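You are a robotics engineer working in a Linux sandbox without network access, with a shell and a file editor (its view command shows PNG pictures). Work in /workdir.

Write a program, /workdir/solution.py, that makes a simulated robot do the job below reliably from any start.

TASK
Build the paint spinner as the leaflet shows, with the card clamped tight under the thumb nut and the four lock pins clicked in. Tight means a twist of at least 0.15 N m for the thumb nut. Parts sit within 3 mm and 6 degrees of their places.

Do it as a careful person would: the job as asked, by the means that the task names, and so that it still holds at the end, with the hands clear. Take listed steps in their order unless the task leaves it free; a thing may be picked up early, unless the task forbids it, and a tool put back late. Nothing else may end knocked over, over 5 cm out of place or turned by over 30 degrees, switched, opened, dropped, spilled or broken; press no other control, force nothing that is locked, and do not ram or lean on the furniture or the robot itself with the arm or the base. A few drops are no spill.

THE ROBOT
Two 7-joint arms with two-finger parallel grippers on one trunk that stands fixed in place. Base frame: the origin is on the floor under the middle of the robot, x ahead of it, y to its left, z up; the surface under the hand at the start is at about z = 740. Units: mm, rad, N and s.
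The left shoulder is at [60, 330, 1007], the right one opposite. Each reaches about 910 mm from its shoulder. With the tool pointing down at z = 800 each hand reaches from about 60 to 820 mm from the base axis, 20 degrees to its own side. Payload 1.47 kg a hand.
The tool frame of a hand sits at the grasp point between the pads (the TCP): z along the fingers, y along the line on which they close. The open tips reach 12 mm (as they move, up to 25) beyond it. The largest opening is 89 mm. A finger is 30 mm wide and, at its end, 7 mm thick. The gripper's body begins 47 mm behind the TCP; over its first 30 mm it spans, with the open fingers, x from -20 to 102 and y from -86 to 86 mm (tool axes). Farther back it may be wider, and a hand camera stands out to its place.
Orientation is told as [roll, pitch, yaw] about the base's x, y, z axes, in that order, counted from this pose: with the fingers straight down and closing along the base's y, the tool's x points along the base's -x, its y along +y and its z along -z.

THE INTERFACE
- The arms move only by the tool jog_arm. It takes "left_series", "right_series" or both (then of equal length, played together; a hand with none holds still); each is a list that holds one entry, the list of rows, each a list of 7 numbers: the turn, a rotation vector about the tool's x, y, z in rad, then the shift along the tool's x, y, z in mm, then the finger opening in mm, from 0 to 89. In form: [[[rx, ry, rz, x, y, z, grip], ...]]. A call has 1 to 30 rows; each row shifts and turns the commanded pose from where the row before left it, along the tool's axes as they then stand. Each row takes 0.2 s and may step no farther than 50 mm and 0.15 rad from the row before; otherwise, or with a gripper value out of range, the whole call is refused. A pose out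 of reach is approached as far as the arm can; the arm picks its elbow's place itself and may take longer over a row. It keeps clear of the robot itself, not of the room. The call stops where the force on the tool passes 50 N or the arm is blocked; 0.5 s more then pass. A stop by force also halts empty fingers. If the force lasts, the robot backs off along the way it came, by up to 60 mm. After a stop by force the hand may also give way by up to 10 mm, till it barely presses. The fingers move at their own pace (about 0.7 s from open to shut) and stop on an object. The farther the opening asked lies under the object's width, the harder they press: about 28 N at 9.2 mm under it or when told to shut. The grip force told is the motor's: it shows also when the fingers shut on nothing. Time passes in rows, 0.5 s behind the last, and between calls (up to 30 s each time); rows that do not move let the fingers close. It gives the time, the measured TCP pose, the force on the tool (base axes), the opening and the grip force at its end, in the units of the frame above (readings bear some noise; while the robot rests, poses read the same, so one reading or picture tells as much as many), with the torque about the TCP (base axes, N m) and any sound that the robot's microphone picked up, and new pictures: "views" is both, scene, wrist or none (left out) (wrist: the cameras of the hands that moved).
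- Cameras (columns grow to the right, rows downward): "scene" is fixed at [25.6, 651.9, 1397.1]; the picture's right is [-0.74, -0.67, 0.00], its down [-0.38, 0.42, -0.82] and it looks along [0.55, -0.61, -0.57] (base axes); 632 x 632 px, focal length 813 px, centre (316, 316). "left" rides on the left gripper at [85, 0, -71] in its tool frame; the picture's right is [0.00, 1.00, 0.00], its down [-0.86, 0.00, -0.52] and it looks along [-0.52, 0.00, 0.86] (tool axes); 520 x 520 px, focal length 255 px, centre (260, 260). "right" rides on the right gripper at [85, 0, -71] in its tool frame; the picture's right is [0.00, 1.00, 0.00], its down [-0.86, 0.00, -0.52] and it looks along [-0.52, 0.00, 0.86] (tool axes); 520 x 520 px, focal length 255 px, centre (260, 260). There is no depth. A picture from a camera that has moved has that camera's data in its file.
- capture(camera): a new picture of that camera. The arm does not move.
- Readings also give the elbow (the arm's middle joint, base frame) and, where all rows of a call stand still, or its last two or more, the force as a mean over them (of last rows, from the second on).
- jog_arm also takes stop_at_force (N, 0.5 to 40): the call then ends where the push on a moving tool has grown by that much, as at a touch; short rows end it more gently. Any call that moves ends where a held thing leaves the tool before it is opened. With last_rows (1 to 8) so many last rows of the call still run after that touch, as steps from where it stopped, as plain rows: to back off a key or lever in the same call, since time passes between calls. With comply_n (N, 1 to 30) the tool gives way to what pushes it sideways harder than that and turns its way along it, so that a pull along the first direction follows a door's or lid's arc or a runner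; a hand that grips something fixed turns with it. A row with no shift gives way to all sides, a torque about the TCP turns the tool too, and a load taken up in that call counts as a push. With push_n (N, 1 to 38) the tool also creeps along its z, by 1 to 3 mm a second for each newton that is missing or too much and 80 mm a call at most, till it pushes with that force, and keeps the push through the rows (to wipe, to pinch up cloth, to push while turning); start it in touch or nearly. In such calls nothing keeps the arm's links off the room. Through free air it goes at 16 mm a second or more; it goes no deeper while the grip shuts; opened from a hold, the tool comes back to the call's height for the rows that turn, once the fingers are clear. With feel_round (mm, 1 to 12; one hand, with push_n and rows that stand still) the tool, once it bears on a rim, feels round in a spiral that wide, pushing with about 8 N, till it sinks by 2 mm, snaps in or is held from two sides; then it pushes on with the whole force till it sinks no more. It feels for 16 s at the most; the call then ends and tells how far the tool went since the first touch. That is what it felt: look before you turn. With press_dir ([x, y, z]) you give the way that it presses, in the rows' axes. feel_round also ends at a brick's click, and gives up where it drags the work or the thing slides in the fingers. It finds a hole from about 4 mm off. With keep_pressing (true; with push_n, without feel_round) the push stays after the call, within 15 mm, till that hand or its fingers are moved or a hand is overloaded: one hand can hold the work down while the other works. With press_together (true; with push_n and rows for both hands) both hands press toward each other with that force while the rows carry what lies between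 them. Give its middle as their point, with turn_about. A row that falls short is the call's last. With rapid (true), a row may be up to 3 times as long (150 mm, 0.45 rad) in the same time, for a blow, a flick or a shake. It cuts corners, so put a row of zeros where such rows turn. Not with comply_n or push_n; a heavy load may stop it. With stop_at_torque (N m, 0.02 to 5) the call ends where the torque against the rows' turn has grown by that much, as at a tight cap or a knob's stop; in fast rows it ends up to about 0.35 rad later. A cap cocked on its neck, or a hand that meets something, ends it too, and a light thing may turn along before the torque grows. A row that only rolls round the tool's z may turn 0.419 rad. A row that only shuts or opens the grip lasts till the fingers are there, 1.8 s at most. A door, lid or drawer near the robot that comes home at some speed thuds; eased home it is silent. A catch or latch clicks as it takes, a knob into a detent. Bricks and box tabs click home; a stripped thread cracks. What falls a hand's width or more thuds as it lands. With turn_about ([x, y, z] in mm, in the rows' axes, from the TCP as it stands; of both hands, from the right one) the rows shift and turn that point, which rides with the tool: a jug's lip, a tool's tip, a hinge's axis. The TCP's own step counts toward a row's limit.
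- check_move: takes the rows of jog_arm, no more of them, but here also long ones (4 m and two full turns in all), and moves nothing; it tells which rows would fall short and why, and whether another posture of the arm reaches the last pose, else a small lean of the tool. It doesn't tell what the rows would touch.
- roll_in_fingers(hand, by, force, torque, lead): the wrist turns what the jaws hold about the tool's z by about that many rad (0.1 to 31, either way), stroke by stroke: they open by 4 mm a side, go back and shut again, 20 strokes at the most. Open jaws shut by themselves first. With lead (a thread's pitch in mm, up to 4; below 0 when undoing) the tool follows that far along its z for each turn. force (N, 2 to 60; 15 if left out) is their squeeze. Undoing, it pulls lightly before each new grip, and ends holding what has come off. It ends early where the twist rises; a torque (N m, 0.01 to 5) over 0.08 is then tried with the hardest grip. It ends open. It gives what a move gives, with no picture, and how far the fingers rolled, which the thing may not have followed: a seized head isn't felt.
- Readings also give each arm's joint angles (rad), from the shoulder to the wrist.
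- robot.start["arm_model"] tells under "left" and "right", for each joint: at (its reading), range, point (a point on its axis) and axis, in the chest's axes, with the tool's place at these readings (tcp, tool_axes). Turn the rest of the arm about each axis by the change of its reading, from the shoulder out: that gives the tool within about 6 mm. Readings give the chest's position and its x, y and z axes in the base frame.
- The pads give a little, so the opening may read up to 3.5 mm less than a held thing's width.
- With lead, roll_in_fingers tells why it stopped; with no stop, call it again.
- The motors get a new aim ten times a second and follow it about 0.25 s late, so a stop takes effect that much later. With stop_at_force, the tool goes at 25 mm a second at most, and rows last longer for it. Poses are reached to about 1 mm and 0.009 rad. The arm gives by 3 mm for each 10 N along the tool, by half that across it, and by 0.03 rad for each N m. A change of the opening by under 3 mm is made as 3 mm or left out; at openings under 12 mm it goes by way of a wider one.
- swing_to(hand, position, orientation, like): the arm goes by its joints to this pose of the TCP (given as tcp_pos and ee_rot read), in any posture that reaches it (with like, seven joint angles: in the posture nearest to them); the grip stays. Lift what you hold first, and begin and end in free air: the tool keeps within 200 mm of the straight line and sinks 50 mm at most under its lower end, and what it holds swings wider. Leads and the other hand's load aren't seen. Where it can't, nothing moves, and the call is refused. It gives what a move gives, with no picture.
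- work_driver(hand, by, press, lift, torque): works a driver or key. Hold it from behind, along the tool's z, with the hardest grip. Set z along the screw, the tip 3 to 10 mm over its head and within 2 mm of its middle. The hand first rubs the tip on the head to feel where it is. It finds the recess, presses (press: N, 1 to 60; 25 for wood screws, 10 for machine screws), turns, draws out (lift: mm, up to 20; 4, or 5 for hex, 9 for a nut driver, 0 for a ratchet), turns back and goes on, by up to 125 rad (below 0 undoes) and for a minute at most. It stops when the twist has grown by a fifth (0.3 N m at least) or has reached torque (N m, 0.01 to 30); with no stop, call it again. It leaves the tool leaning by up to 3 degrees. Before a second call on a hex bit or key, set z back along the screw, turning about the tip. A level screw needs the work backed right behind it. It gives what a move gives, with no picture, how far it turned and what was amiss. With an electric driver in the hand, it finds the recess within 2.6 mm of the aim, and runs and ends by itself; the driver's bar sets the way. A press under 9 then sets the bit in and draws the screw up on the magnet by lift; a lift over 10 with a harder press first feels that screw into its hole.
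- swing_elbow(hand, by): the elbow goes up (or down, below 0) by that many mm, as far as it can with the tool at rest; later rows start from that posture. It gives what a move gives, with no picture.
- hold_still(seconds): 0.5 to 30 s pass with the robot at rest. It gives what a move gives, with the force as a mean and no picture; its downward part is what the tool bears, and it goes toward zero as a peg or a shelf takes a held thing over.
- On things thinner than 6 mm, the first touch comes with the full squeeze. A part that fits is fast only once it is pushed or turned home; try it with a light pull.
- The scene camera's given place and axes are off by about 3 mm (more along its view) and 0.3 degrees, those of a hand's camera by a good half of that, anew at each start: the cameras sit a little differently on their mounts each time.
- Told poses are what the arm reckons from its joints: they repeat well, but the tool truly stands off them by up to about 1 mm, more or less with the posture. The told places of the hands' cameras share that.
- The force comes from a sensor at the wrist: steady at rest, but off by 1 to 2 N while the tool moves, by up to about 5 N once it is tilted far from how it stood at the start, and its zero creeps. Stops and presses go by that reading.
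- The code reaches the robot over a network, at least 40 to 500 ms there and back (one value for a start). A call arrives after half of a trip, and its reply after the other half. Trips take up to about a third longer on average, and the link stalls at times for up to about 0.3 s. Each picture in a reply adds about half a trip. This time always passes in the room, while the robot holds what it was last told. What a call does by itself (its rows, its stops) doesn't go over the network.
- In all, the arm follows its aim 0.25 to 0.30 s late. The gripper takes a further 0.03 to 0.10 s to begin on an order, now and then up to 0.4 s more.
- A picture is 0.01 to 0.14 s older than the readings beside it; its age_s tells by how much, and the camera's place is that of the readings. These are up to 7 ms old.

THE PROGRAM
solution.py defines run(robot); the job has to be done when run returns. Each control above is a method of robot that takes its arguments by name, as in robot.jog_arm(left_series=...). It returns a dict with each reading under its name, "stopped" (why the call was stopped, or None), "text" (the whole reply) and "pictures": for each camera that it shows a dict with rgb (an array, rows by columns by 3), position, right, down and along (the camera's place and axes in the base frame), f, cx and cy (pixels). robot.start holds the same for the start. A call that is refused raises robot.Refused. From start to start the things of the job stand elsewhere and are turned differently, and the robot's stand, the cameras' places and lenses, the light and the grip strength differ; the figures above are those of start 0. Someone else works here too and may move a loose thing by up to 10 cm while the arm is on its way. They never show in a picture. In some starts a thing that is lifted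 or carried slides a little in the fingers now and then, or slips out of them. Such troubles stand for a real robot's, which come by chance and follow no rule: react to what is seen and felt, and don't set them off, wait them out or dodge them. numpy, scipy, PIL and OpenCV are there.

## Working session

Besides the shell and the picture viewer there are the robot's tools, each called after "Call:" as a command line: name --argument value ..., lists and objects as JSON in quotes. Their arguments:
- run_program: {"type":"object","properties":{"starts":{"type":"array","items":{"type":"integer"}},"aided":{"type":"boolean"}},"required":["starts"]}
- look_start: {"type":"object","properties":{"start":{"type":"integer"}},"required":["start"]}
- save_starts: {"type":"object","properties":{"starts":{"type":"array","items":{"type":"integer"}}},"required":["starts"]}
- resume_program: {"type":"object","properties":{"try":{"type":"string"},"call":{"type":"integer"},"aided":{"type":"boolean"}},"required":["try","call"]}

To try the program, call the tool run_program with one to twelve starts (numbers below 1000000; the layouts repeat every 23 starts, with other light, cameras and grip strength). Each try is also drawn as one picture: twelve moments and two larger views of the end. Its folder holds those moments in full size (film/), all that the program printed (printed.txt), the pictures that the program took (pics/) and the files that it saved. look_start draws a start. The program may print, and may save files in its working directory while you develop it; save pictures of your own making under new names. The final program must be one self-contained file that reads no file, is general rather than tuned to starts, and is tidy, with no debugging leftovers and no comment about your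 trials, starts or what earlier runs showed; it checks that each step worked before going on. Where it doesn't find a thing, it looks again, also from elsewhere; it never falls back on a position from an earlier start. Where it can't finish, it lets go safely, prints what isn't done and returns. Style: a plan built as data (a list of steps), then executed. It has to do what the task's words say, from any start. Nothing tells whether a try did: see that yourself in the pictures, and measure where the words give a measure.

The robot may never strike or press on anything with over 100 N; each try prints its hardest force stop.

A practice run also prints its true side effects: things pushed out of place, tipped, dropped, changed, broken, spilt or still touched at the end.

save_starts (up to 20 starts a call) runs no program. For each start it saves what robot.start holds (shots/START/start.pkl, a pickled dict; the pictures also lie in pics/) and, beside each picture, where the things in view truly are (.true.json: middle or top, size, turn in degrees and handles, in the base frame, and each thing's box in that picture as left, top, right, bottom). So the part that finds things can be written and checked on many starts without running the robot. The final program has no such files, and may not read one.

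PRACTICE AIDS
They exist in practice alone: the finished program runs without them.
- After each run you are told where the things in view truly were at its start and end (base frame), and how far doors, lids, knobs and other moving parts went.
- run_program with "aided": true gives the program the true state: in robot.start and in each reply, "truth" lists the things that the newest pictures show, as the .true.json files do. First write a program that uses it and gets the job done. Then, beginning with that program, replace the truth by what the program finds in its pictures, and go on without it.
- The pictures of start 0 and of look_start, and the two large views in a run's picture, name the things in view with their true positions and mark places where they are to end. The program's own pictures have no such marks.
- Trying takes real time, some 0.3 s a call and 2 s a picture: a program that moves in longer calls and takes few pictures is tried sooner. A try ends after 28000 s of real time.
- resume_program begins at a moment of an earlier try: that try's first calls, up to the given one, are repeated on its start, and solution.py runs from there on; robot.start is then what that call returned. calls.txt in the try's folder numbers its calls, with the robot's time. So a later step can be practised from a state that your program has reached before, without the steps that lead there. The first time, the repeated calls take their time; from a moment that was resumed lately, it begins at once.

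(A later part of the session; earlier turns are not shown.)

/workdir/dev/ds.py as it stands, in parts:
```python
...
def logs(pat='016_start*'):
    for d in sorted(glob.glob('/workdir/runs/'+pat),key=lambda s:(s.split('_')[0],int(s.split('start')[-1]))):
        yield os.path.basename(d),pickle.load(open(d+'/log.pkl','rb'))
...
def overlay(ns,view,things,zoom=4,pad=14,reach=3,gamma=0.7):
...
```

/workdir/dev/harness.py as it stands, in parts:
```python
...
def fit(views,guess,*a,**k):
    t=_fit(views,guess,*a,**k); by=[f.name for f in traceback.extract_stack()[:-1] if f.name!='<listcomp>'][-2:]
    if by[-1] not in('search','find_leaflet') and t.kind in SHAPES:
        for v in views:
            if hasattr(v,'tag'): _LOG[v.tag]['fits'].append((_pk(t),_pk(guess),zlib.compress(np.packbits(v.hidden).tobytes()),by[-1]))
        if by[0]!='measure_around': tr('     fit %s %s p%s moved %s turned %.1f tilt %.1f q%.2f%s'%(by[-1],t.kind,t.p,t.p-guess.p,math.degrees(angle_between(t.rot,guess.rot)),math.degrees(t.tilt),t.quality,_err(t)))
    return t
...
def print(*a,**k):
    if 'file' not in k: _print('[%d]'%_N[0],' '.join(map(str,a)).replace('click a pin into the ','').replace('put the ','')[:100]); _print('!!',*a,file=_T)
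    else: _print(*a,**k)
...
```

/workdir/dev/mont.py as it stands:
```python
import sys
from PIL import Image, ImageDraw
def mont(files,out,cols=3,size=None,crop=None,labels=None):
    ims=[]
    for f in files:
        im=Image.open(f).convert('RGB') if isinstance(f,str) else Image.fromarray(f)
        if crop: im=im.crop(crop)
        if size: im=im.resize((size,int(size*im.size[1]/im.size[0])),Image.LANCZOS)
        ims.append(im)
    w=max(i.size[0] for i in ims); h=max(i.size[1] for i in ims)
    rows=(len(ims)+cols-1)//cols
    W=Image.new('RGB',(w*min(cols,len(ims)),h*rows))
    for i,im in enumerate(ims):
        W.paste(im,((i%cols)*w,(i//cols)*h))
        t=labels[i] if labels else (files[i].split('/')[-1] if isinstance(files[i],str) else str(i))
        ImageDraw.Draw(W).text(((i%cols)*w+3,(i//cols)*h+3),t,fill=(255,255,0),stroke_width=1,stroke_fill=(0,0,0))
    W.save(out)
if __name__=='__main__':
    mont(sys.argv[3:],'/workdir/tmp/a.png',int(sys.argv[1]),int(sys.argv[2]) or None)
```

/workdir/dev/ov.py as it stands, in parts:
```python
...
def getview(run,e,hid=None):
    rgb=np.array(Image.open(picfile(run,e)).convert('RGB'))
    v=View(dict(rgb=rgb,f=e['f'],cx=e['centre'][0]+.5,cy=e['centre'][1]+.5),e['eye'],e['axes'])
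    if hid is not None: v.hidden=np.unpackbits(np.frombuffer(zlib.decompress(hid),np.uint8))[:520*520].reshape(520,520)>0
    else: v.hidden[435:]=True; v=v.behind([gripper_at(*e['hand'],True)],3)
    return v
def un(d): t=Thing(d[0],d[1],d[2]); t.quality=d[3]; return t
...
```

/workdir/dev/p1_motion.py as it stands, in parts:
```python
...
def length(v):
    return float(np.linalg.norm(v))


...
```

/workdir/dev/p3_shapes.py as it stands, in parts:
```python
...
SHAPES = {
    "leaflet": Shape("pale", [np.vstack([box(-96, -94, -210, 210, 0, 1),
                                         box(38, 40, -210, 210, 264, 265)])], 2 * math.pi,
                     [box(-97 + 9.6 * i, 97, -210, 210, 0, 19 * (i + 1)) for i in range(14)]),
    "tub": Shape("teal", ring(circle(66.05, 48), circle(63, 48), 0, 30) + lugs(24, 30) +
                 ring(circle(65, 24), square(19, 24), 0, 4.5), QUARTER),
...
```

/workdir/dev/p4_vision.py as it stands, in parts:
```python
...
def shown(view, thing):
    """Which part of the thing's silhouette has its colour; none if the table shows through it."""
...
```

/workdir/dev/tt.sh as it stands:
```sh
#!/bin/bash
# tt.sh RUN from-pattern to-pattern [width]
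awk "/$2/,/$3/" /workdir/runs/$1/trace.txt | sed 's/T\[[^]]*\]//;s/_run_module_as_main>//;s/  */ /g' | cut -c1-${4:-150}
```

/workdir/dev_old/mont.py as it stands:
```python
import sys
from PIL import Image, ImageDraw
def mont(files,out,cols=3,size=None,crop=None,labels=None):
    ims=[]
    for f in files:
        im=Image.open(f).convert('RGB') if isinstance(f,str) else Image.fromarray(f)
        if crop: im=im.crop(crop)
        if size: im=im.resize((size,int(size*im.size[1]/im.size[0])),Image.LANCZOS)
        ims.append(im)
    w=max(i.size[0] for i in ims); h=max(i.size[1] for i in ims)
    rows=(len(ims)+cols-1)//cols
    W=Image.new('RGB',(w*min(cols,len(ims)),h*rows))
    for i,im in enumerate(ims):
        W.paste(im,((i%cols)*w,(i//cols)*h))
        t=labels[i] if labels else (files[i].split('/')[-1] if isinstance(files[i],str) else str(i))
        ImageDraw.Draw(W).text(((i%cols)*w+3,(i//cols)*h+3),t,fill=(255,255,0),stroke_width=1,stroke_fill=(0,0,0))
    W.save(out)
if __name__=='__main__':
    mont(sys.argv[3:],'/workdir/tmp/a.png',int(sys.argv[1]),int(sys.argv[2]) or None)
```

```bash
cd /workdir; dev/tt.sh 036_start22 "STEP 4" "end 4" 170 | grep -v "^ [0-9]* [0-9]*s" | head -60; python3 dev/ov.py 036_start22 4 380 19 21:0 19:full
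```

```text
== STEP 4 put the bearing on the spindle (call 101)
 look #19 call 104 left q[-0.02 0.8 -0.03 1.45 0.04 0.65 -0.06]
 fit measure bearing p[762.83 351.48 740. ] moved [-1.45 -1.31 0. ] turned 0.0 tilt 0.0 q0.26 err [-0.2 0.5 0. ] tilt0
 fit measure bearing p[762.8 351.48 740. ] moved [-0.24 0.41 0. ] turned 0.0 tilt 0.0 q0.26 err [-0.2 0.5 0. ] tilt0
 look #20 call 107 left q[-0.01 0.22 -0.03 1.94 0.04 0.63 -0.07]
!! put the bearing on the spindle: the bearing is not where it was
 look #21 call 110 left q[-0.02 0.8 -0.02 1.46 0.04 0.64 -0.06]
 fit measure bearing p[763.12 351.93 740. ] moved [-0.35 0.03 0. ] turned 0.0 tilt 0.0 q0.19 err [0.1 0.9 0. ] tilt0
 fit measure bearing p[763.12 351.98 740. ] moved [0.27 0.08 0. ] turned 0.0 tilt 0.0 q0.19 err [0.1 1. 0. ] tilt0
 look #22 call 113 left q[-0.01 0.23 -0.03 1.93 0.04 0.63 -0.07]
!! put the bearing on the spindle: the bearing is not where it was
 look #23 call 116 left q[-0.02 0.8 -0.02 1.46 0.04 0.65 -0.06]
 fit measure bearing p[762.72 351.6 740. ] moved [-0.78 0.14 0. ] turned 0.0 tilt 0.0 q0.18 err [-0.3 0.6 0. ] tilt0
 fit measure bearing p[762.78 351.24 740. ] moved [-0.1 0.35 0. ] turned 0.0 tilt 0.0 q0.21 err [-0.2 0.2 0. ] tilt0
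 look #24 call 119 left q[-0.01 0.23 -0.03 1.93 0.03 0.64 -0.06]
!! put the bearing on the spindle: the bearing is not where it was
 look #25 call 122 left q[-0.02 0.79 -0.02 1.46 0.04 0.64 -0.06]
 fit measure bearing p[763.17 351.76 740. ] moved [-0.45 -0.3 0. ] turned 0.0 tilt 0.0 q0.25 err [0.2 0.8 0. ] tilt0
 fit measure bearing p[763.21 351.68 740. ] moved [0.2 0.19 0. ] turned 0.0 tilt 0.0 q0.25 err [0.2 0.7 0. ] tilt0
 look #26 call 125 left q[-0.02 0.22 -0.02 1.93 0.04 0.64 -0.07]
!! put the bearing on the spindle: the bearing is not where it was
 look #27 call 128 left q[-0.02 0.79 -0.02 1.46 0.04 0.63 -0.06]
 fit measure bearing p[763.16 351.44 740. ] moved [-0.29 -0.43 0. ] turned 0.0 tilt 0.0 q0.24 err [0.2 0.4 0. ] tilt0
 fit measure bearing p[763.17 351.44 740. ] moved [-0.28 0.13 0. ] turned 0.0 tilt 0.0 q0.24 err [0.2 0.4 0. ] tilt0
 look #28 call 131 left q[-0.01 0.23 -0.03 1.93 0.02 0.63 -0.05]
!! put the bearing on the spindle: the bearing is not where it was
== end 4 ok=False call 131 t=205 real 36
```

View /workdir/tmp/a.png

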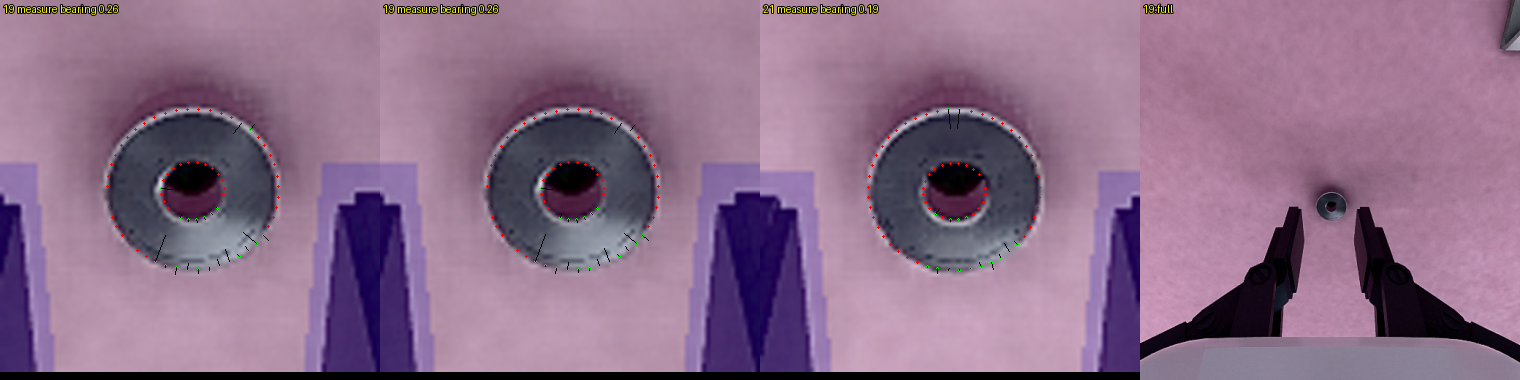

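```bash
cd /workdir; cat dev/ds.py | head -60; cat dev/t_stand.py; ls runs | wc -l; ls shots | wc -l; ls dev
```

```text
import pickle,glob,sys,os
import numpy as np
np.set_printoptions(precision=2,suppress=True,linewidth=170)
NAMES={'spinner base':'base','drip tub':'tub','thrust bearing':'bearing','spinner platter':'platter','spin card':'card','thumb nut':'nut','splash collar':'collar','lock pin':'pin','pin holder':'pin holder','platter rest':'platter rest','card rest':'card rest'}
def logs(pat='016_start*'):
    for d in sorted(glob.glob('/workdir/runs/'+pat),key=lambda s:(s.split('_')[0],int(s.split('start')[-1]))):
        yield os.path.basename(d),pickle.load(open(d+'/log.pkl','rb'))
def src(*parts):
    ns={}
    for p in parts: exec(compile(open(f'/workdir/dev/{p}.py').read(),p,'exec'),ns)
    return ns
def overlay(ns,view,things,zoom=4,pad=14,reach=3,gamma=0.7):
    cv2=ns['cv2']; uv=np.vstack([view.pixels(t.corners()) for t in things]); n=len(view.rgb)
    x0,y0=np.clip(uv.min(0)-pad,0,n-20).astype(int); x1,y1=np.clip(uv.max(0)+pad,20,n).astype(int)
    if zoom>20: zoom=zoom/max(x1-x0,y1-y0)
    im=view.rgb.copy(); im[view.hidden]=im[view.hidden]*0.75+(0,0,40); im=(255*(np.clip(im[y0:y1,x0:x1],0,255)/255)**gamma).astype(np.uint8)
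    im=cv2.resize(im,None,fx=zoom,fy=zoom,interpolation=cv2.INTER_CUBIC)
    for t in things:
        P,N=view.outline(t)
        if not len(P): continue
        m=view.edges(P,N,t.shape.colour,reach); a=view.pixels(P)
        for p,nn,d in zip(a,N,m):
            q=((p+0.5-(x0,y0))*zoom-0.5)
            cv2.circle(im,tuple(np.round(q).astype(int)),1,(255,0,0) if np.isnan(d) else (0,255,0),-1)
            if not np.isnan(d): cv2.line(im,tuple(np.round(q).astype(int)),tuple(np.round(q+nn*d*zoom*3).astype(int)),(0,0,0),1)
    return im
import sys; sys.path.insert(0,'/workdir/dev')
from ov import *
SHAPES['standing pin']=Shape('blue',[SHAPES['pin'].corners[s]@LYING.T+PIN_HEAD*UP for s in SHAPES['pin'].solids])
print(SHAPES['standing pin'].corners[:,2].min(),SHAPES['standing pin'].top)
def iou(v,t,o):
    m=v.draw([t]); near=v.draw([t,o],grow=2)&~v.hidden; c=v.masks['blue']&near; m&=near
    return (m&c).sum()/max(1,(m|c).sum())
res=[]
for name,d in logs(sys.argv[1]):
    for k,e in enumerate(d['log']):
        if 'sight' not in e['by']: continue
        fs=[f for f in e['fits'][:2] if f[0][0]=='pin' and f[3]!='x']
        if not fs: continue
        v=getview(name,e,fs[0][2]); t=max((un(f[0]) for f in fs),key=lambda t:t.quality)
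        if t.quality<0.3: continue
        s=fit([v],slide_onto(v,Thing('standing pin',vec(*t.p[:2],TABLE)),30),reaches=(8,5,3,2,2))
        res.append((s.quality-t.quality,name,k,t.quality,s.quality,shown(v,t),shown(v,s),iou(v,t,s),iou(v,s,t)))
res.sort(reverse=True)
for r in res[:25]: print(r[1],r[2],np.round(r[3:],2))
print(len(res))
82
23
_e.py
ba.py
ds.py
e1.py
e10.py
e11.py
e12.py
e13.py
e14.py
e2.py
e3.py
e4.py
e5.py
e6.py
e7.py
e8.py
e9.py
ed.py
harness.py
lib0.py
mk.py
mk.sh
model0.py
mont.py
off.py
ov.py
p1_motion.py
p2_hand.py
p3_shapes.py
p4_vision.py
p5_bench.py
p6_handling.py
p7_build.py
showlog.py
t_ba1.py
t_ba2.py
t_boss.py
t_cal.py
t_cam.py
t_cam2.py
t_col.py
t_dist.py
t_el2.py
t_elbow.py
t_fing.py
t_fing2.py
t_kin.py
t_nut.py
t_pin.py
t_pin2.py
t_ref.py
t_site.py
t_site2.py
t_slide.py
t_snap.py
t_stand.py
t_sur.py
t_v.py
tt.sh
vt.py
x1.py
x2.py
x3.py
x4.py
x5.py
x6.py
x7.py
x_rig.py
```

```bash
cd /workdir; cat > dev/t_bear.py <<'EOF'
import sys; sys.path.insert(0,'/workdir/dev')
from ov import *
ims=[];lab=[]
for name,d in logs('03[0-6]_*'):
    seen=set()
    for k,e in enumerate(d['log']):
        fs=[f for f in e['fits'] if f[0][0]=='bearing']
        if not fs: continue
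        f=fs[0]; by=f[3]
        if by=='measure' and 'sight' not in e['by']: continue
        if by in seen: continue
        seen.add(by)
        v=getview(name,e,f[2]); t=un(f[0]); out=[]
        for col in ('pale','grey'):
            SHAPES['bearing'].colour=col
            s=fit([v],t,(3,3,0,0,0,0),(5,3,2,2)); out.append('%s q%.2f d%.1f sh%.2f'%(col,s.quality,length(s.p-t.p),shown(v,s)))
        print(name,k,by,' | '.join(out))
        if name[:3] in('035','036'): ims.append(overlay(ns,v,[s],150,pad=12)); lab.append(f'{name[9:]} {by[:5]} {s.quality:.2f}')
mont(ims,'/workdir/tmp/a.png',10,labels=lab)
EOF
python3 dev/t_bear.py | awk '{print}' | sort -k3,3 -s | awk '{printf "%s %s %s %s %s %s| %s %s %s\n",$1,$2,$3,$5,$6,$7,$10,$11,$12}' | grep -v check_load | head -90
```

```text
030_start0 13 <genexpr> q0.81 d0.1 sh0.85| q0.71 d0.1 sh0.87
030_start1 7 <genexpr> q0.80 d0.1 sh0.81| q0.80 d0.1 sh0.81
030_start2 12 <genexpr> q0.74 d0.1 sh0.86| q0.70 d0.0 sh0.87
030_start5 12 <genexpr> q0.81 d0.1 sh0.86| q0.65 d0.1 sh0.87
031_start1 6 <genexpr> q0.88 d0.0 sh0.78| q0.88 d0.0 sh0.80
031_start4 25 <genexpr> q0.80 d0.2 sh0.86| q0.73 d0.2 sh0.87
031_start6 18 <genexpr> q0.75 d0.2 sh0.83| q0.72 d0.1 sh0.86
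031_start7 15 <genexpr> q0.80 d0.1 sh0.84| q0.78 d0.1 sh0.85
031_start8 15 <genexpr> q0.62 d0.0 sh0.85| q0.62 d0.0 sh0.88
031_start9 16 <genexpr> q0.83 d0.2 sh0.82| q0.68 d0.3 sh0.84
031_start10 20 <genexpr> q0.83 d0.1 sh0.87| q0.81 d0.2 sh0.87
031_start11 18 <genexpr> q0.69 d0.1 sh0.85| q0.65 d0.2 sh0.86
033_start1 6 <genexpr> q0.78 d0.1 sh0.77| q0.78 d0.1 sh0.81
033_start7 15 <genexpr> q0.79 d0.2 sh0.84| q0.77 d0.2 sh0.86
033_start9 16 <genexpr> q0.78 d0.0 sh0.83| q0.72 d0.2 sh0.84
033_start10 19 <genexpr> q0.86 d0.0 sh0.87| q0.86 d0.0 sh0.88
033_start13 16 <genexpr> q0.78 d0.1 sh0.83| q0.73 d0.3 sh0.87
033_start14 18 <genexpr> q0.82 d0.1 sh0.68| q0.79 d0.1 sh0.87
033_start15 20 <genexpr> q0.82 d0.1 sh0.86| q0.79 d0.0 sh0.87
035_start7 16 <genexpr> q0.78 d0.1 sh0.85| q0.74 d0.1 sh0.86
035_start12 18 <genexpr> q0.84 d0.2 sh0.86| q0.73 d0.3 sh0.87
035_start16 19 <genexpr> q0.84 d0.3 sh0.83| q0.77 d0.4 sh0.87
035_start18 22 <genexpr> q0.82 d0.1 sh0.83| q0.72 d0.1 sh0.86
035_start20 16 <genexpr> q0.62 d0.1 sh0.85| q0.59 d0.0 sh0.89
035_start21 16 <genexpr> q0.78 d0.3 sh0.81| q0.70 d0.2 sh0.84
036_start3 16 <genexpr> q0.85 d0.2 sh0.85| q0.79 d0.2 sh0.85
036_start8 20 <genexpr> q0.69 d0.2 sh0.83| q0.63 d0.2 sh0.89
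036_start17 19 <genexpr> q0.81 d0.4 sh0.81| q0.68 d0.4 sh0.84
036_start19 21 <genexpr> q0.28 d0.3 sh0.73| q0.34 d0.2 sh0.83
036_start21 16 <genexpr> q0.72 d0.1 sh0.82| q0.68 d0.1 sh0.84
030_start0 15 confirm q0.56 d0.0 sh0.99| q0.25 d0.4 sh1.00
030_start1 18 confirm q0.67 d0.0 sh0.98| q0.35 d0.2 sh1.00
030_start2 14 confirm q0.61 d0.0 sh0.99| q0.28 d0.2 sh0.99
030_start5 14 confirm q0.57 d0.0 sh1.00| q0.19 d0.4 sh0.99
031_start1 21 confirm q0.60 d0.0 sh1.00| q0.26 d0.3 sh1.00
031_start4 27 confirm q0.58 d0.0 sh0.99| q0.26 d0.6 sh0.99
031_start6 20 confirm q0.61 d0.0 sh0.99| q0.24 d0.6 sh0.99
031_start7 17 confirm q0.61 d0.0 sh0.99| q0.38 d0.4 sh0.98
031_start8 17 confirm q0.60 d0.0 sh0.97| q0.26 d0.9 sh0.97
031_start9 18 confirm q0.68 d0.0 sh0.98| q0.35 d0.5 sh0.98
031_start10 22 confirm q0.64 d0.0 sh0.99| q0.43 d0.3 sh0.99
031_start11 20 confirm q0.60 d0.0 sh0.97| q0.24 d0.5 sh0.98
033_start1 25 confirm q0.64 d0.0 sh0.98| q0.33 d0.1 sh1.00
033_start7 17 confirm q0.57 d0.0 sh0.99| q0.28 d0.5 sh0.98
033_start9 18 confirm q0.69 d0.0 sh0.98| q0.43 d0.3 sh0.99
033_start10 21 confirm q0.56 d0.0 sh0.99| q0.33 d0.4 sh0.99
033_start13 18 confirm q0.68 d0.0 sh0.96| q0.24 d0.4 sh0.97
033_start14 20 confirm q0.51 d0.1 sh0.85| q0.29 d1.5 sh0.98
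033_start15 22 confirm q0.54 d0.1 sh0.99| q0.25 d1.5 sh0.98
035_start7 18 confirm q0.54 d0.0 sh0.99| q0.29 d0.6 sh0.97
035_start12 20 confirm q0.67 d0.0 sh0.98| q0.25 d0.4 sh0.98
035_start16 21 confirm q0.64 d0.0 sh0.97| q0.33 d0.2 sh0.98
035_start18 25 confirm q0.68 d0.0 sh1.00| q0.36 d0.5 sh0.99
035_start20 18 confirm q0.65 d0.0 sh0.96| q0.25 d0.3 sh0.97
035_start21 18 confirm q0.64 d0.0 sh0.98| q0.31 d0.6 sh0.99
036_start3 18 confirm q0.64 d0.0 sh0.99| q0.42 d0.3 sh1.00
036_start8 22 confirm q0.61 d0.0 sh0.98| q0.29 d0.4 sh0.97
036_start17 21 confirm q0.58 d0.0 sh0.99| q0.29 d0.2 sh1.00
036_start19 30 confirm q0.14 d0.3 sh0.87| q0.07 d0.7 sh0.99
036_start21 18 confirm q0.65 d0.0 sh0.98| q0.36 d0.3 sh0.98
030_start0 12 measure q1.00 d0.0 sh0.98| q1.00 d0.0 sh0.98
030_start1 4 measure q0.00 d0.0 sh0.00| q0.00 d0.0 sh0.00
030_start2 11 measure q1.00 d0.0 sh1.00| q1.00 d0.0 sh1.00
030_start5 11 measure q0.94 d0.0 sh0.98| q0.94 d0.0 sh0.98
031_start1 4 measure q1.00 d0.0 sh0.99| q1.00 d0.0 sh0.99
031_start4 20 measure q0.92 d0.0 sh0.66| q0.94 d0.0 sh0.69
031_start6 16 measure q1.00 d0.0 sh0.98| q1.00 d0.0 sh0.98
031_start7 13 measure q1.00 d0.0 sh0.99| q1.00 d0.0 sh0.99
031_start8 13 measure q0.94 d0.0 sh0.97| q0.94 d0.0 sh0.97
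031_start9 14 measure q0.96 d0.0 sh0.98| q0.96 d0.0 sh0.98
031_start10 18 measure q1.00 d0.0 sh0.98| q1.00 d0.0 sh0.98
031_start11 16 measure q0.97 d0.0 sh0.97| q0.97 d0.0 sh0.97
033_start1 4 measure q1.00 d0.0 sh0.99| q1.00 d0.0 sh0.99
033_start7 13 measure q1.00 d0.0 sh1.00| q1.00 d0.0 sh1.00
033_start9 14 measure q1.00 d0.0 sh0.98| q1.00 d0.0 sh0.98
033_start10 17 measure q1.00 d0.0 sh0.98| q1.00 d0.0 sh0.98
033_start13 14 measure q1.00 d0.0 sh0.98| q1.00 d0.0 sh0.98
033_start14 16 measure q0.90 d0.0 sh1.00| q0.90 d0.0 sh1.00
033_start15 18 measure q1.00 d0.0 sh0.99| q1.00 d0.0 sh1.00
035_start7 14 measure q1.00 d0.0 sh0.99| q1.00 d0.0 sh0.99
035_start12 4 measure q0.97 d0.0 sh0.98| q0.97 d0.0 sh0.98
035_start16 17 measure q0.89 d0.0 sh0.96| q0.90 d0.0 sh0.96
035_start18 20 measure q1.00 d0.0 sh0.97| q1.00 d0.0 sh0.98
035_start20 14 measure q0.97 d0.0 sh0.97| q0.97 d0.0 sh0.98
035_start21 14 measure q1.00 d0.0 sh0.97| q1.00 d0.0 sh0.98
036_start3 14 measure q1.00 d0.0 sh0.98| q1.00 d0.0 sh0.98
036_start8 18 measure q0.96 d0.0 sh0.98| q0.97 d0.0 sh0.98
036_start17 17 measure q1.00 d0.0 sh0.98| q1.00 d0.0 sh0.98
036_start19 19 measure q0.94 d0.0 sh0.93| q0.94 d0.0 sh0.94
036_start21 14 measure q0.99 d0.0 sh0.97| q0.97 d0.0 sh0.98
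```

View /workdir/tmp/a.png

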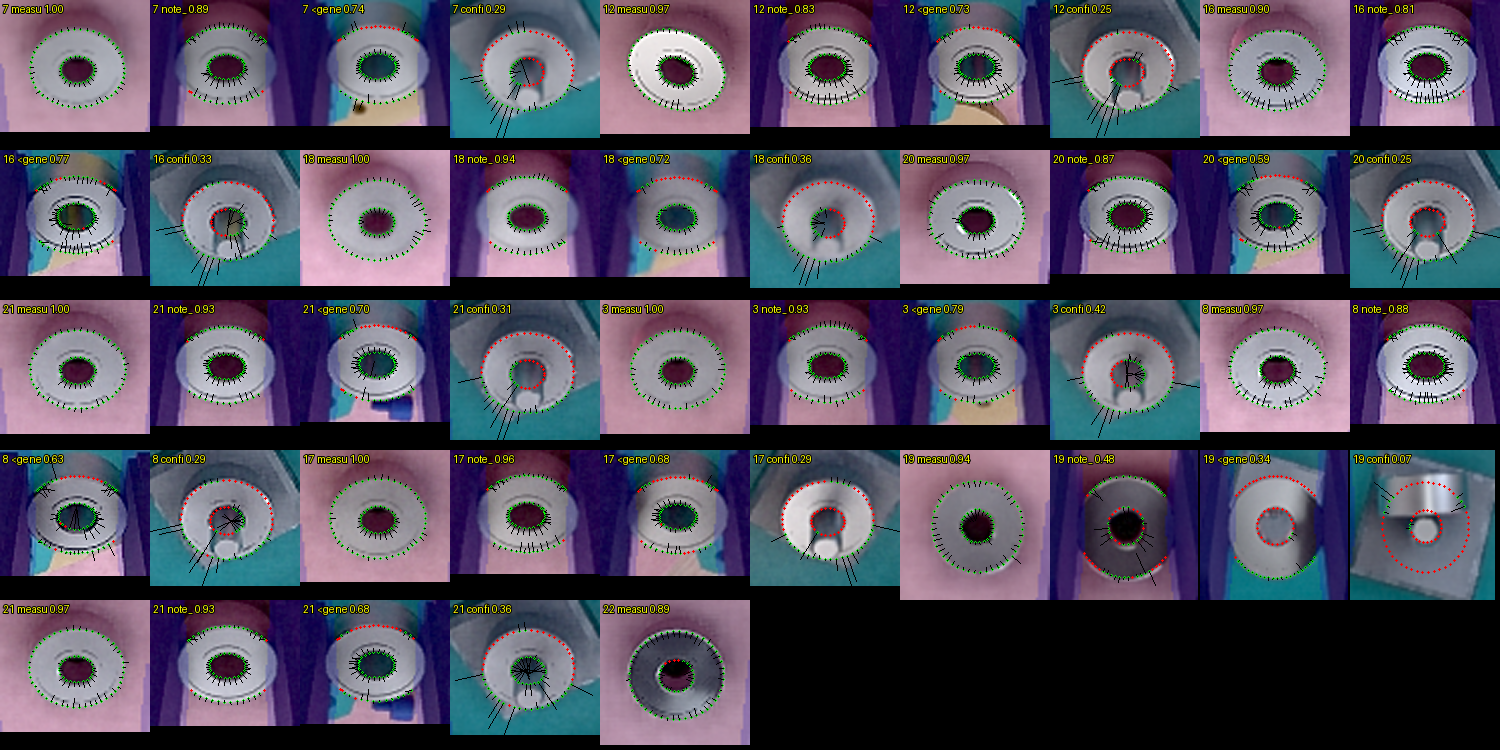

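```bash
cd /workdir; dev/tt.sh 036_start19 "STEP 4" "end 4" 190 | head -50; cat dev/t_sur.py
```

```text
== STEP 4 put the bearing on the spindle (call 95)
 96 160s l take>travel>follow p[779. 97.7 807.7] w33.9 F[ 0.5 0.7 -0.1] q[ 0.6 0.9 -0.3 1.3 -0.3 0.4 0.9] 
 97 161s l take>travel>follow p[836.6 125.5 799.4] w33.9 F[0.2 0.3 0.1] q[ 0.5 1.1 -0.4 1.1 -0.3 0.4 1. ] 
 98 162s l take>travel>follow p[836.5 125.9 798.9] w33.9 F[ 0.2 0.5 -0.2] q[ 0.5 1.1 -0.4 1.1 -0.3 0.4 1. ] 
 look #19 call 100 left q[ 0.54 1.11 -0.39 1.14 -0.32 0.35 1. ]
 fit measure bearing p[863.15 129.59 740. ] moved [-3.45 -3.86 0. ] turned 0.0 tilt 0.0 q0.94 err [ 0.2 -0.4 0. ] tilt0
 fit measure bearing p[863.16 129.59 740. ] moved [0.48 0.38 0. ] turned 0.0 tilt 0.0 q0.94 err [ 0.2 -0.4 0. ] tilt0
 101 165s l seat>take>settle p[833. 121.2 798.5] w33.9 F[0.2 0.5 0. ] q[ 0.6 1.1 -0.4 1.2 -0.3 0.4 1. ] 
 102 166s l seat>take>settle p[832.8 121. 798.3] w33.9 F[0.1 0.5 0. ] q[ 0.5 1.1 -0.4 1.2 -0.3 0.3 1. ] 
 103 167s l seat>take>settle p[833.1 121.5 798.7] w33.9 F[ 0.2 0.4 -0.2] q[ 0.6 1.1 -0.4 1.1 -0.3 0.4 1. ] 
 104 168s l seat>take>settle p[833.4 121.6 798.5] w33.9 F[ 0.5 0.5 -0.2] q[ 0.6 1.1 -0.4 1.2 -0.3 0.3 1. ] 
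 105 171s l seat>take p[857.4 127.7 770.6] w33.9 F[ 0.2 0.4 -0.2] q[ 0.5 1.3 -0.4 0.9 -0.3 0.4 1. ] 
 106 172s l seat>take>set_grip p[857.4 127.9 770.6] w24.0 F[ 0.3 0.6 -0.2] q[ 0.5 1.3 -0.4 0.9 -0.3 0.4 1. ] 
 look #20 call 108 left q[ 0.47 1.26 -0.36 0.93 -0.3 0.4 0.97]
 fit note_load bearing p[863.38 129.37 740.14] moved [ 0.19 -0.08 0.14] turned 0.0 tilt 0.0 q0.24 err [ 0.4 -0.6 0.1] tilt0
 109 175s l seat>take>shift p[857.8 128.5 792.4] w24.0 F[ 0.4 0.5 -0.2] q[ 0.5 1.2 -0.4 1. -0.3 0.4 1. ] 
 110 176s l travel>swing_over>follow p[857.7 128.5 800.1] w24.0 F[ 0.2 0.6 -0.7] q[ 0.5 1.2 -0.4 1. -0.3 0.4 0.9] 
 111 178s l travel>swing_over>follow p[857.8 128.4 800.5] w24.0 F[ 0.5 0.5 -0.6] q[ 0.5 1.2 -0.4 1. -0.3 0.4 0.9] left hand out of reach, approached as far as the arm can: row 1
 112 179s l travel>swing_over>follow p[830. 128.1 816. ] w24.0 F[ 0.4 0.4 -0.1] q[ 0.6 1.1 -0.4 1.2 -0.3 0.3 1. ] 
 113 180s l travel>swing_over>follow p[774. 128.3 845.2] w24.0 F[ 0.4 0.2 -0.1] q[ 0.7 0.8 -0.5 1.6 -0.4 0.3 1.1] 
 114 182s l travel>swing_over>follow p[718.9 127.9 875.8] w24.0 F[ 0.2 0.2 -0.2] q[ 0.9 0.6 -0.6 1.8 -0.5 0.2 1.2] 
 115 183s l travel>swing_over>follow p[663.2 128.3 904.7] w24.0 F[ 0.3 0.6 -0.3] q[ 1.1 0.5 -0.8 2. -0.6 0.2 1.3] 
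 116 184s l travel>swing_over>follow p[607.7 128.6 935.8] w24.0 F[ 0.5 0.5 -0.3] q[ 1.4 0.3 -1. 2.2 -0.8 0.3 1.4] 
 117 186s l travel>swing_over>follow p[580.2 128.1 950.5] w24.0 F[ 0.3 0.5 -0.3] q[ 1.5 0.1 -1.1 2.2 -0.9 0.4 1.5] 
 118 187s l seat>travel>follow p[580.3 128. 950.5] w24.0 F[ 0.3 0.3 -0.4] q[ 1.5 0.1 -1.1 2.2 -0.9 0.4 1.5] 
 119 189s l seat>travel>follow p[574.6 96.7 938.3] w24.0 F[ 0.1 0.7 -0.3] q[ 1.4 0.1 -1. 2.2 -0.7 0.3 1.1] 
 120 190s l seat>travel>follow p[570.2 65.6 925.6] w24.0 F[-0.2 0.9 0. ] q[ 1.2 0.2 -0.7 2.3 -0.4 0.2 0.6] 
 121 192s l seat>travel>follow p[564.8 35. 914.2] w24.0 F[-0.2 0.6 -0.1] q[ 0.9 0.2 -0.4 2.2 0.1 0.2 0. ] 
 122 194s l seat>travel>follow p[559.9 4.7 902.3] w24.0 F[-0.3 0.8 -0.1] q[ 0.6 0.2 0. 2.2 0.5 0.2 -0.5] 
 123 195s l seat>travel>follow p[554.1 -26.7 890. ] w24.0 F[-0.2 0.6 -0.4] q[ 0.4 0.3 0.3 2.1 0.7 0.2 -1. ] 
 124 196s l seat>travel>follow p[550. -58.7 878.1] w24.0 F[-0.3 0.7 -0.2] q[ 0.2 0.4 0.5 2. 0.9 0.3 -1.4] 
 125 198s l seat>travel>follow p[546.8 -73.1 871.6] w24.0 F[-0.5 0.7 -0.1] q[ 0.2 0.5 0.5 2. 0.9 0.3 -1.6] 
 look #21 call 127 left q[ 0.15 0.47 0.54 1.98 0.93 0.3 -1.57]
 fit <genexpr> bearing p[548.32 -78.76 845.09] moved [0.02 0.01 4.18] turned 0.0 tilt 0.2 q0.26 err [0.3 0.3 4.1] tilt0
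 fit <genexpr> bearing p[548.34 -78.75 843.67] moved [0.06 0.03 5.76] turned 0.0 tilt 0.2 q0.25 err [0.3 0.3 2.7] tilt0
 fit <genexpr> bearing p[548.27 -78.78 835.56] moved [0.01 0. 0.64] turned 0.0 tilt 0.2 q0.02 err [ 0.3 0.2 -5.4] tilt0
 fit <genexpr> bearing p[548.24 -78.79 831.91] moved [0. 0. 0.] turned 0.0 tilt 0.2 q0.00 err [ 0.2 0.2 -9.1] tilt0
 fit follow_spinner tub p[548.11 -79.8 762. ] moved [-0.68 0.13 0. ] turned 0.0 tilt 0.0 q0.95 err [0.1 0.2 0. ] tilt0 dyaw -0.3
 fit follow_boss boss p[547.32 -80.04 740. ] moved [-0.8 -0.24 0. ] turned 0.1 tilt 0.0 q0.78
 128 201s l seat>travel>follow p[546.7 -72.9 871.5] w24.0 F[-0.4 0.7 -0.2] q[ 0.2 0.5 0.5 2. 0.9 0.3 -1.6] 
 129 202s l seat>travel>follow p[546.4 -74.2 871.6] w24.0 F[-0.6 0.7 -0.1] q[ 0.2 0.5 0.5 2. 0.9 0.3 -1.6] 
 130 203s l seat>travel>follow p[546.5 -74. 871.6] w24.0 F[-0.2 0.6 0. ] q[ 0.2 0.5 0.5 2. 0.9 0.3 -1.6] 
 131 205s l seat p[545.8 -73.5 834.5] w24.0 F[-0.4 0.6 0.2] q[ 0.2 0.6 0.6 2. 1. 0.2 -1.7] 
 look #22 call 133 left q[ 0.16 0.56 0.55 1.97 1.02 0.24 -1.7 ]
 fit <genexpr> bearing p[547.23 -79.15 807.78] moved [0.02 0.01 3.87] turned 0.0 tilt 0.2 q0.30 err [ 0.2 -0.1 3.8] tilt0
 fit <genexpr> bearing p[547.25 -79.15 804.87] moved [0.06 0.02 3.96] turned 0.0 tilt 0.2 q0.16 err [ 0.3 -0.1 0.9] tilt0
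 fit <genexpr> bearing p[547.2 -79.17 798.83] moved [0.03 0.01 0.91] turned 0.0 tilt 0.2 q0.07 err [ 0.2 -0.2 -5.2] tilt0
 fit <genexpr> bearing p[547.16 -79.18 795.34] moved [0.01 0. 0.43] turned 0.0 tilt 0.2 q0.03 err [ 0.2 -0.2 -8.7] tilt0
 134 208s l seat>lower_in>settle p[546.6 -75. 825.2] w24.0 F[0.1 0.6 0.2] q[ 0.2 0.6 0.6 2. 1. 0.2 -1.7] 
 135 209s l seat>lower_in>settle p[546.3 -74.1 825.6] w24.0 F[1. 0.8 1.4] q[ 0.1 0.6 0.6 2. 1. 0.2 -1.7] 
from ds import *
import time
ns=src('p1_motion','p3_shapes','p4_vision'); globals().update(ns)
from mont import mont
MOUNT=vec(85.1,0,-71.4); a=math.asin(0.5172); CAM=np.array([[0,1,0],[-math.cos(a),0,-math.sin(a)],[-math.sin(a),0,math.cos(a)]])
def mkview(r,h,off):
    c=r['pictures'][h]; A=np.array([c['right'],c['down'],c['along']]); R=A.T@CAM; p=np.array(c['position'])-R@MOUNT
    v=View(c,p+R@(MOUNT+off),A); v.hidden[435:]=True; return v.behind([gripper_at(p,R,r['hands'][h][2],True)],3)
bad=[]
for name,L in logs():
    t0=time.time(); off={}
    for h in SIDES:
        V=[View(r['pictures'][h],MOUNT,CAM) for t,c,r in L[:4] if c==h]
        for v in V: v.hidden[372:]=True
        f=fit(V,Thing('f',vec(0,0,0),shape=Shape('dark',fingertips(88.8))),(2,2,2,0,0,0),(12,6,3,2)); off[h]=-f.p
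    V=[mkview(r,c,off[c]) for t,c,r in L[:4]]
    lo,hi=table_extent(V); where=lambda p:((p[...,:2]>lo)&(p[...,:2]<hi)).all(-1)
    lf=find_leaflet(V,where); TR=[t for _,_,r in L[:4] for t in r['truth']]
    tl=[t for t in TR if t['name']=='spinner leaflet'][0]
    print(name,lo,hi,'leaflet',lf and (lf.p[:2]-tl['centre'][:2],round(math.degrees(lf.yaw)-tl['yaw']-90,1),round(lf.quality,2)))
    others=[lf]; msg=''
    for kind in ('tub','collar','card','base','platter','pin holder','platter rest','nut','pin','bearing'):
        tr={tuple(t['centre']):t for t in TR if NAMES.get(t['name'])==kind}; got={k:[] for k in tr}; new=[]
        for v in V:
            for th in search(v,kind,TABLE+18*(kind=='card'),where,others):
                k=min(tr,key=lambda k:length(th.p[:2]-k[:2])); e=length(th.p[:2]-k[:2])
                dy=math.degrees(wrap(th.yaw-rad(tr[k]['yaw']),th.shape.period)) if th.shape.period else 0
                if e<8 and abs(dy)<12: got[k].append((round(th.quality,2),round(e,1))); new.append(th)
                else: msg+=f'  FALSE {kind} {th.p[:2]} q{th.quality:.2f} e{e:.0f} dy{dy:.0f}\n'; bad.append(overlay(ns,v,[th],250))
        others+=new
        for k in got:
            if not got[k]: msg+=f'  MISS {kind} {k}\n'
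            elif max(got[k])[0]<0.5 or max(got[k])[1]>3: msg+=f'  weak {kind} {[tuple(map(float,g)) for g in got[k]]}\n'
    print(msg,end=''); 
    for tag,c,r in L[4:]:
        kind=NAMES[tag]; v=mkview(r,c,off[c]); hp=r['hands'][c][0]
        t=min([t for t in r['truth'] if t['name']==tag] or [dict(centre=[0,0,0],yaw=0)],key=lambda t:length(hp[:2]-t['centre'][:2]))
        F=search(v,kind,TABLE+18*(kind=='card'),lambda p:where(p)&(np.linalg.norm(p[...,:2]-hp[:2],axis=-1)<150),[o for o in others if o.kind!=kind])
        th=min(F,key=lambda th:length(th.p[:2]-t['centre'][:2]),default=None)
        if th is None or length(th.p[:2]-t['centre'][:2])>2.2 or th.quality<0.45: 
            print('  close',kind,th and (th.p[:2]-t['centre'][:2],round(th.quality,2))); bad.append(overlay(ns,v,[th or Thing(kind,[*t['centre'][:2],740],spin(rad(t['yaw'])))],250))
print('time',time.time()-t0)
if bad: mont(bad[:42],'/workdir/tmp/a.png',7)
```

```bash
cd /workdir; dev/tt.sh 036_start17 "STEP 9" "end 9" 190 | head -70
```

```text
== STEP 9 put the splash collar on the tub (call 328)
 329 544s l travel>swing_over>follow p[ 505.1 -113. 950.9] w0.0 F[ 0. -0.1 0.2] q[ 0.4 0.4 0.1 2. 1.7 1. -0.8] 
 330 547s l travel>swing_over>swing p[499.8 420.4 960.4] w0.0 F[ 0. -0.3 0. ] q[-0.1 -0.1 -0.1 2.1 -0. 1.1 -0.2] 
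 331 549s l park>travel>follow p[500. 420. 960.3] w0.0 F[ 0. -0.2 0. ] q[-0.1 -0.1 -0.1 2.1 -0. 1.1 -0.2] 
 332 552s r take>travel>follow p[ 776.2 -115.3 827.8] w21.7 F[ 0.4 -0.7 0.6] q[ 0.2 0.9 0.1 1.4 0.3 0.5 -0.7] 
 look #40 call 334 right q[ 0.17 0.85 0.12 1.36 0.25 0.51 -0.67]
 fit measure collar p[ 833.5 -148.66 740. ] moved [-0.9 0.94 0. ] turned 0.1 tilt 0.0 q0.96 err [-0.5 0.3 0.4] tilt0 dyaw -0.6
 fit measure collar p[ 833.5 -148.66 740. ] moved [-0.02 -0.1 0. ] turned 0.1 tilt 0.0 q0.96 err [-0.5 0.3 0.3] tilt0 dyaw -0.6
 335 555s r seat>take>settle p[ 775.3 -114.4 828.5] w21.7 F[ 0.6 -0.9 1. ] q[ 0.2 0.8 0.1 1.4 0.3 0.5 -0.7] 
 336 558s r seat>take p[ 791. -101. 791.3] w21.7 F[ 0.2 -1. 0.8] q[ 0.2 1. 0.1 1.2 0.2 0.5 -0.7] 
 337 558s r seat>take>settle p[ 790.7 -101. 790.5] w21.7 F[ 0.8 -0.8 0.7] q[ 0.2 1. 0.1 1.2 0.2 0.5 -0.7] 
 338 560s r seat>take>settle p[ 790.4 -100.8 790.2] w21.7 F[ 0.7 -0.7 1.1] q[ 0.2 1. 0.1 1.2 0.2 0.5 -0.7] 
 339 561s r seat>take>set_grip p[ 790.3 -100.6 790. ] w5.2 F[ 0.4 -0.5 0.8] q[ 0.2 1. 0.1 1.2 0.2 0.5 -0.7] 
 look #41 call 341 right q[ 0.2 0.99 0.12 1.24 0.24 0.5 -0.65]
 fit note_load collar p[ 837.15 -145.41 742.57] moved [3.72 3.17 2.57] turned 0.0 tilt 0.0 q0.59 err [ 0.2 -0.4 -0.1] tilt2 dyaw -4.6
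 342 564s r seat>take>shift p[ 789.7 -100.3 811.9] w5.2 F[ 0.9 -0.9 -0.2] q[ 0.2 0.9 0.1 1.2 0.2 0.5 -0.6] 
 343 567s r seat>travel>follow p[ 563.8 -185.1 885.3] w5.2 F[ 0.7 -0.1 0. ] q[-0.4 0.4 0.5 1.9 0.3 1. -1.9] 
 look #42 call 345 right q[-0.35 0.38 0.51 1.9 0.34 1.02 -1.93]
 fit <genexpr> collar p[ 623.69 -160.05 840.01] moved [-0.17 -0.04 2.08] turned 0.0 tilt 0.4 q0.70 err [0.6 0.1 2.4] tilt3 dyaw -3.9
 fit <genexpr> collar p[ 623.71 -160.05 839.49] moved [-0.15 -0.04 4.56] turned 0.0 tilt 0.4 q0.69 err [0.7 0.1 1.8] tilt3 dyaw -3.9
 fit <genexpr> collar p[ 623.72 -160.05 839.38] moved [-0.15 -0.04 7.45] turned 0.0 tilt 0.4 q0.69 err [0.7 0.1 1.7] tilt3 dyaw -3.9
 fit <genexpr> collar p[ 623.72 -160.05 839.29] moved [-0.15 -0.04 10.37] turned 0.0 tilt 0.4 q0.66 err [0.7 0.1 1.6] tilt3 dyaw -3.9
 fit follow_spinner tub p[ 503.2 -209.95 762. ] moved [-0.99 0.35 0. ] turned 0.1 tilt 0.0 q0.58 err [-0.8 0.1 0. ] tilt0 dyaw 0.2
 346 571s r seat>travel>follow p[ 443.5 -235.3 881.9] w5.2 F[ 0.8 -0.3 -0.3] q[-0.5 -0. 0.5 2.4 0.6 1. -2.2] 
 347 573s r seat p[ 444.1 -234.9 845.9] w5.2 F[0.6 0. 0.1] q[-0.5 0.1 0.5 2.4 0.6 0.9 -2.2] 
 look #43 call 349 right q[-0.47 0.05 0.5 2.39 0.56 0.92 -2.24]
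 fit <genexpr> collar p[ 503.99 -210.08 800.31] moved [ 0.18 0.03 -0.6 ] turned 0.0 tilt 0.4 q0.69 err [ 0.9 -0. 0.7] tilt3 dyaw -3.8
 fit <genexpr> collar p[ 503.99 -210.08 800.29] moved [0.17 0.03 2.38] turned 0.0 tilt 0.4 q0.69 err [ 0.9 -0. 0.6] tilt3 dyaw -3.8
 fit <genexpr> collar p[ 504. -210.07 800.27] moved [0.15 0.02 5.36] turned 0.0 tilt 0.4 q0.69 err [ 0.9 -0. 0.6] tilt3 dyaw -3.8
 fit <genexpr> collar p[ 504. -210.07 800.24] moved [0.14 0.02 8.34] turned 0.0 tilt 0.4 q0.69 err [ 0.9 -0. 0.6] tilt3 dyaw -3.8
 350 575s r seat>lower_in>settle p[ 443.8 -235.9 840.1] w5.2 F[ 0.8 -0.1 -0.2] q[-0.5 0.1 0.5 2.4 0.6 0.9 -2.2] 
 351 576s r seat>lower_in>settle p[ 443.4 -235.3 839.9] w5.2 F[ 0.8 0. -0.2] q[-0.5 0.1 0.5 2.4 0.6 0.9 -2.2] 
 352 579s r seat>lower_in>shift p[ 443.6 -234.9 837.2] w5.2 F[ 0.5 -0.1 0.7] q[-0.5 0.1 0.5 2.4 0.6 0.9 -2.2] stopped in row 10 (right hand): F; 
 look #44 call 354 right q[-0.47 0.08 0.5 2.39 0.55 0.9 -2.23]
 fit <genexpr> collar p[ 502.81 -209.77 790.55] moved [ 0.09 0.01 -0.79] turned 0.0 tilt 0.5 q0.66 err [-0. 0.3 0.9] tilt2 dyaw -3.8
 fit <genexpr> collar p[ 502.81 -209.77 790.52] moved [0.11 0.02 2.17] turned 0.0 tilt 0.5 q0.65 err [-0. 0.3 0.9] tilt2 dyaw -3.8
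 fit <genexpr> collar p[ 502.81 -209.77 790.5 ] moved [0.13 0.03 5.15] turned 0.0 tilt 0.5 q0.65 err [-0. 0.3 0.8] tilt2 dyaw -3.8
 fit <genexpr> collar p[ 502.81 -209.77 790.47] moved [0.15 0.04 8.12] turned 0.0 tilt 0.5 q0.65 err [-0. 0.3 0.8] tilt2 dyaw -3.8
 355 582s r seat>lower_in>shift p[ 442.9 -234.9 841.3] w5.2 F[ 0.7 -0.1 -0.3] q[-0.5 0.1 0.5 2.4 0.6 0.9 -2.2] 
 356 582s r seat>lower_in>settle p[ 444.1 -234.5 840.3] w5.2 F[ 0.5 0. -0.2] q[-0.5 0.1 0.5 2.4 0.6 0.9 -2.2] 
 357 583s r seat>lower_in>settle p[ 443.8 -234.6 840.8] w5.2 F[0.7 0.1 0.1] q[-0.5 0.1 0.5 2.4 0.6 0.9 -2.2] 
 358 586s r seat>lower_in>shift p[ 443.8 -234.5 838. ] w5.2 F[1. 0. 0.7] q[-0.5 0.1 0.5 2.4 0.6 0.9 -2.2] stopped in row 8 (right hand): F; 
 look #45 call 360 right q[-0.47 0.08 0.5 2.39 0.56 0.9 -2.24]
 fit <genexpr> collar p[ 503.33 -209.19 792.39] moved [ 0.17 0.04 -0.17] turned 0.0 tilt 0.2 q0.75 err [ 0.4 -0.2 1.7] tilt3 dyaw -3.8
 fit <genexpr> collar p[ 503.33 -209.19 792.17] moved [0.17 0.04 2.62] turned 0.0 tilt 0.2 q0.72 err [ 0.4 -0.2 1.5] tilt3 dyaw -3.8
 fit <genexpr> collar p[ 503.34 -209.19 792.1 ] moved [0.17 0.05 5.54] turned 0.0 tilt 0.2 q0.71 err [ 0.4 -0.2 1.4] tilt3 dyaw -3.8
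 fit <genexpr> collar p[ 503.34 -209.19 792.06] moved [0.18 0.05 8.5 ] turned 0.0 tilt 0.2 q0.71 err [ 0.4 -0.2 1.4] tilt3 dyaw -3.8
 361 588s r seat>lower_in>shift p[ 443.2 -234.3 841.9] w5.2 F[ 0.8 -0.1 -0.3] q[-0.5 0.1 0.5 2.4 0.6 0.9 -2.2] 
 362 589s r seat>lower_in>settle p[ 444.6 -236.4 840.2] w5.2 F[ 0.5 0. -0.4] q[-0.5 0.1 0.5 2.4 0.6 0.9 -2.2] 
 363 590s r seat>lower_in>settle p[ 444.4 -236.2 840.2] w5.2 F[ 0.4 -0.1 -0.5] q[-0.5 0.1 0.5 2.4 0.6 0.9 -2.2] 
 364 593s r seat>lower_in>shift p[ 444.3 -236.1 837.4] w5.2 F[ 0.7 -0.1 1.1] q[-0.5 0.1 0.5 2.4 0.6 0.9 -2.2] stopped in row 13 (right hand): F; 
 look #46 call 366 right q[-0.46 0.08 0.49 2.39 0.55 0.9 -2.23]
 fit <genexpr> collar p[ 503.98 -211.24 791.41] moved [ 0.18 0.03 -0.48] turned 0.0 tilt 0.5 q0.73 err [-0. -0.1 0.8] tilt3 dyaw -3.8
 fit <genexpr> collar p[ 503.99 -211.23 791.38] moved [0.19 0.03 2.49] turned 0.0 tilt 0.5 q0.72 err [-0. -0.1 0.7] tilt3 dyaw -3.8
 fit <genexpr> collar p[ 503.99 -211.23 791.32] moved [0.19 0.03 5.43] turned 0.0 tilt 0.5 q0.72 err [-0. -0.1 0.7] tilt3 dyaw -3.8
 fit <genexpr> collar p[ 503.99 -211.23 791.3 ] moved [0.19 0.03 8.4 ] turned 0.0 tilt 0.5 q0.72 err [-0. -0.1 0.6] tilt3 dyaw -3.8
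 367 596s r seat>lower_in>shift p[ 444. -236.1 841.5] w5.2 F[ 0.5 0.1 -0.3] q[-0.5 0.1 0.5 2.4 0.6 0.9 -2.2] 
 368 597s r seat>lower_in>settle p[ 443.9 -235.9 840.6] w5.2 F[ 0.4 -0.1 0.2] q[-0.5 0.1 0.5 2.4 0.6 0.9 -2.2] 
 369 598s r seat>lower_in>settle p[ 443. -236. 840.5] w5.2 F[ 0.6 -0.2 -0.4] q[-0.5 0.1 0.5 2.4 0.6 0.9 -2.2] 
 370 599s r seat>lower_in>settle p[ 442.5 -235. 840.4] w5.2 F[ 1.2 -0.1 0. ] q[-0.5 0.1 0.5 2.4 0.6 0.9 -2.2] 
 371 601s r seat>lower_in>shift p[ 442.9 -235.4 837.9] w5.2 F[ 1. -0.1 0.2] q[-0.5 0.1 0.5 2.4 0.6 0.9 -2.2] stopped in row 8 (right hand): F; 
 look #47 call 373 right q[-0.46 0.07 0.49 2.4 0.56 0.9 -2.25]
 fit <genexpr> collar p[ 502.65 -210.17 792.96] moved [0.06 0.01 0.13] turned 0.0 tilt 0.2 q0.75 err [ 0.6 -0.2 1.3] tilt3 dyaw -3.8
 fit <genexpr> collar p[ 502.65 -210.17 792.86] moved [0.04 0.01 3.04] turned 0.0 tilt 0.2 q0.74 err [ 0.6 -0.2 1.2] tilt3 dyaw -3.8
 fit <genexpr> collar p[ 502.65 -210.16 792.84] moved [0.04 0.01 6.01] turned 0.0 tilt 0.2 q0.74 err [ 0.6 -0.2 1.2] tilt3 dyaw -3.8
 fit <genexpr> collar p[ 502.66 -210.16 792.77] moved [0.03 0.01 8.95] turned 0.0 tilt 0.2 q0.74 err [ 0.6 -0.2 1.1] tilt3 dyaw -3.8
 374 604s r seat>lower_in>shift p[ 442.4 -235.5 841.9] w5.2 F[ 0.7 -0.3 -0.3] q[-0.5 0.1 0.5 2.4 0.6 0.9 -2.2] 
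 375 605s r seat>lower_in>settle p[ 445.2 -234.9 840.3] w5.2 F[ 0.5 0.1 -0.6] q[-0.5 0.1 0.5 2.4 0.6 0.9 -2.2] 
 376 607s r seat>lower_in>shift p[ 445.1 -234.5 837.7] w5.2 F[ 0.5 -0.1 1. ] q[-0.5 0.1 0.5 2.4 0.6 0.9 -2.2] stopped in row 9 (right hand): F; 
 look #48 call 378 right q[-0.46 0.08 0.49 2.39 0.56 0.9 -2.24]
```

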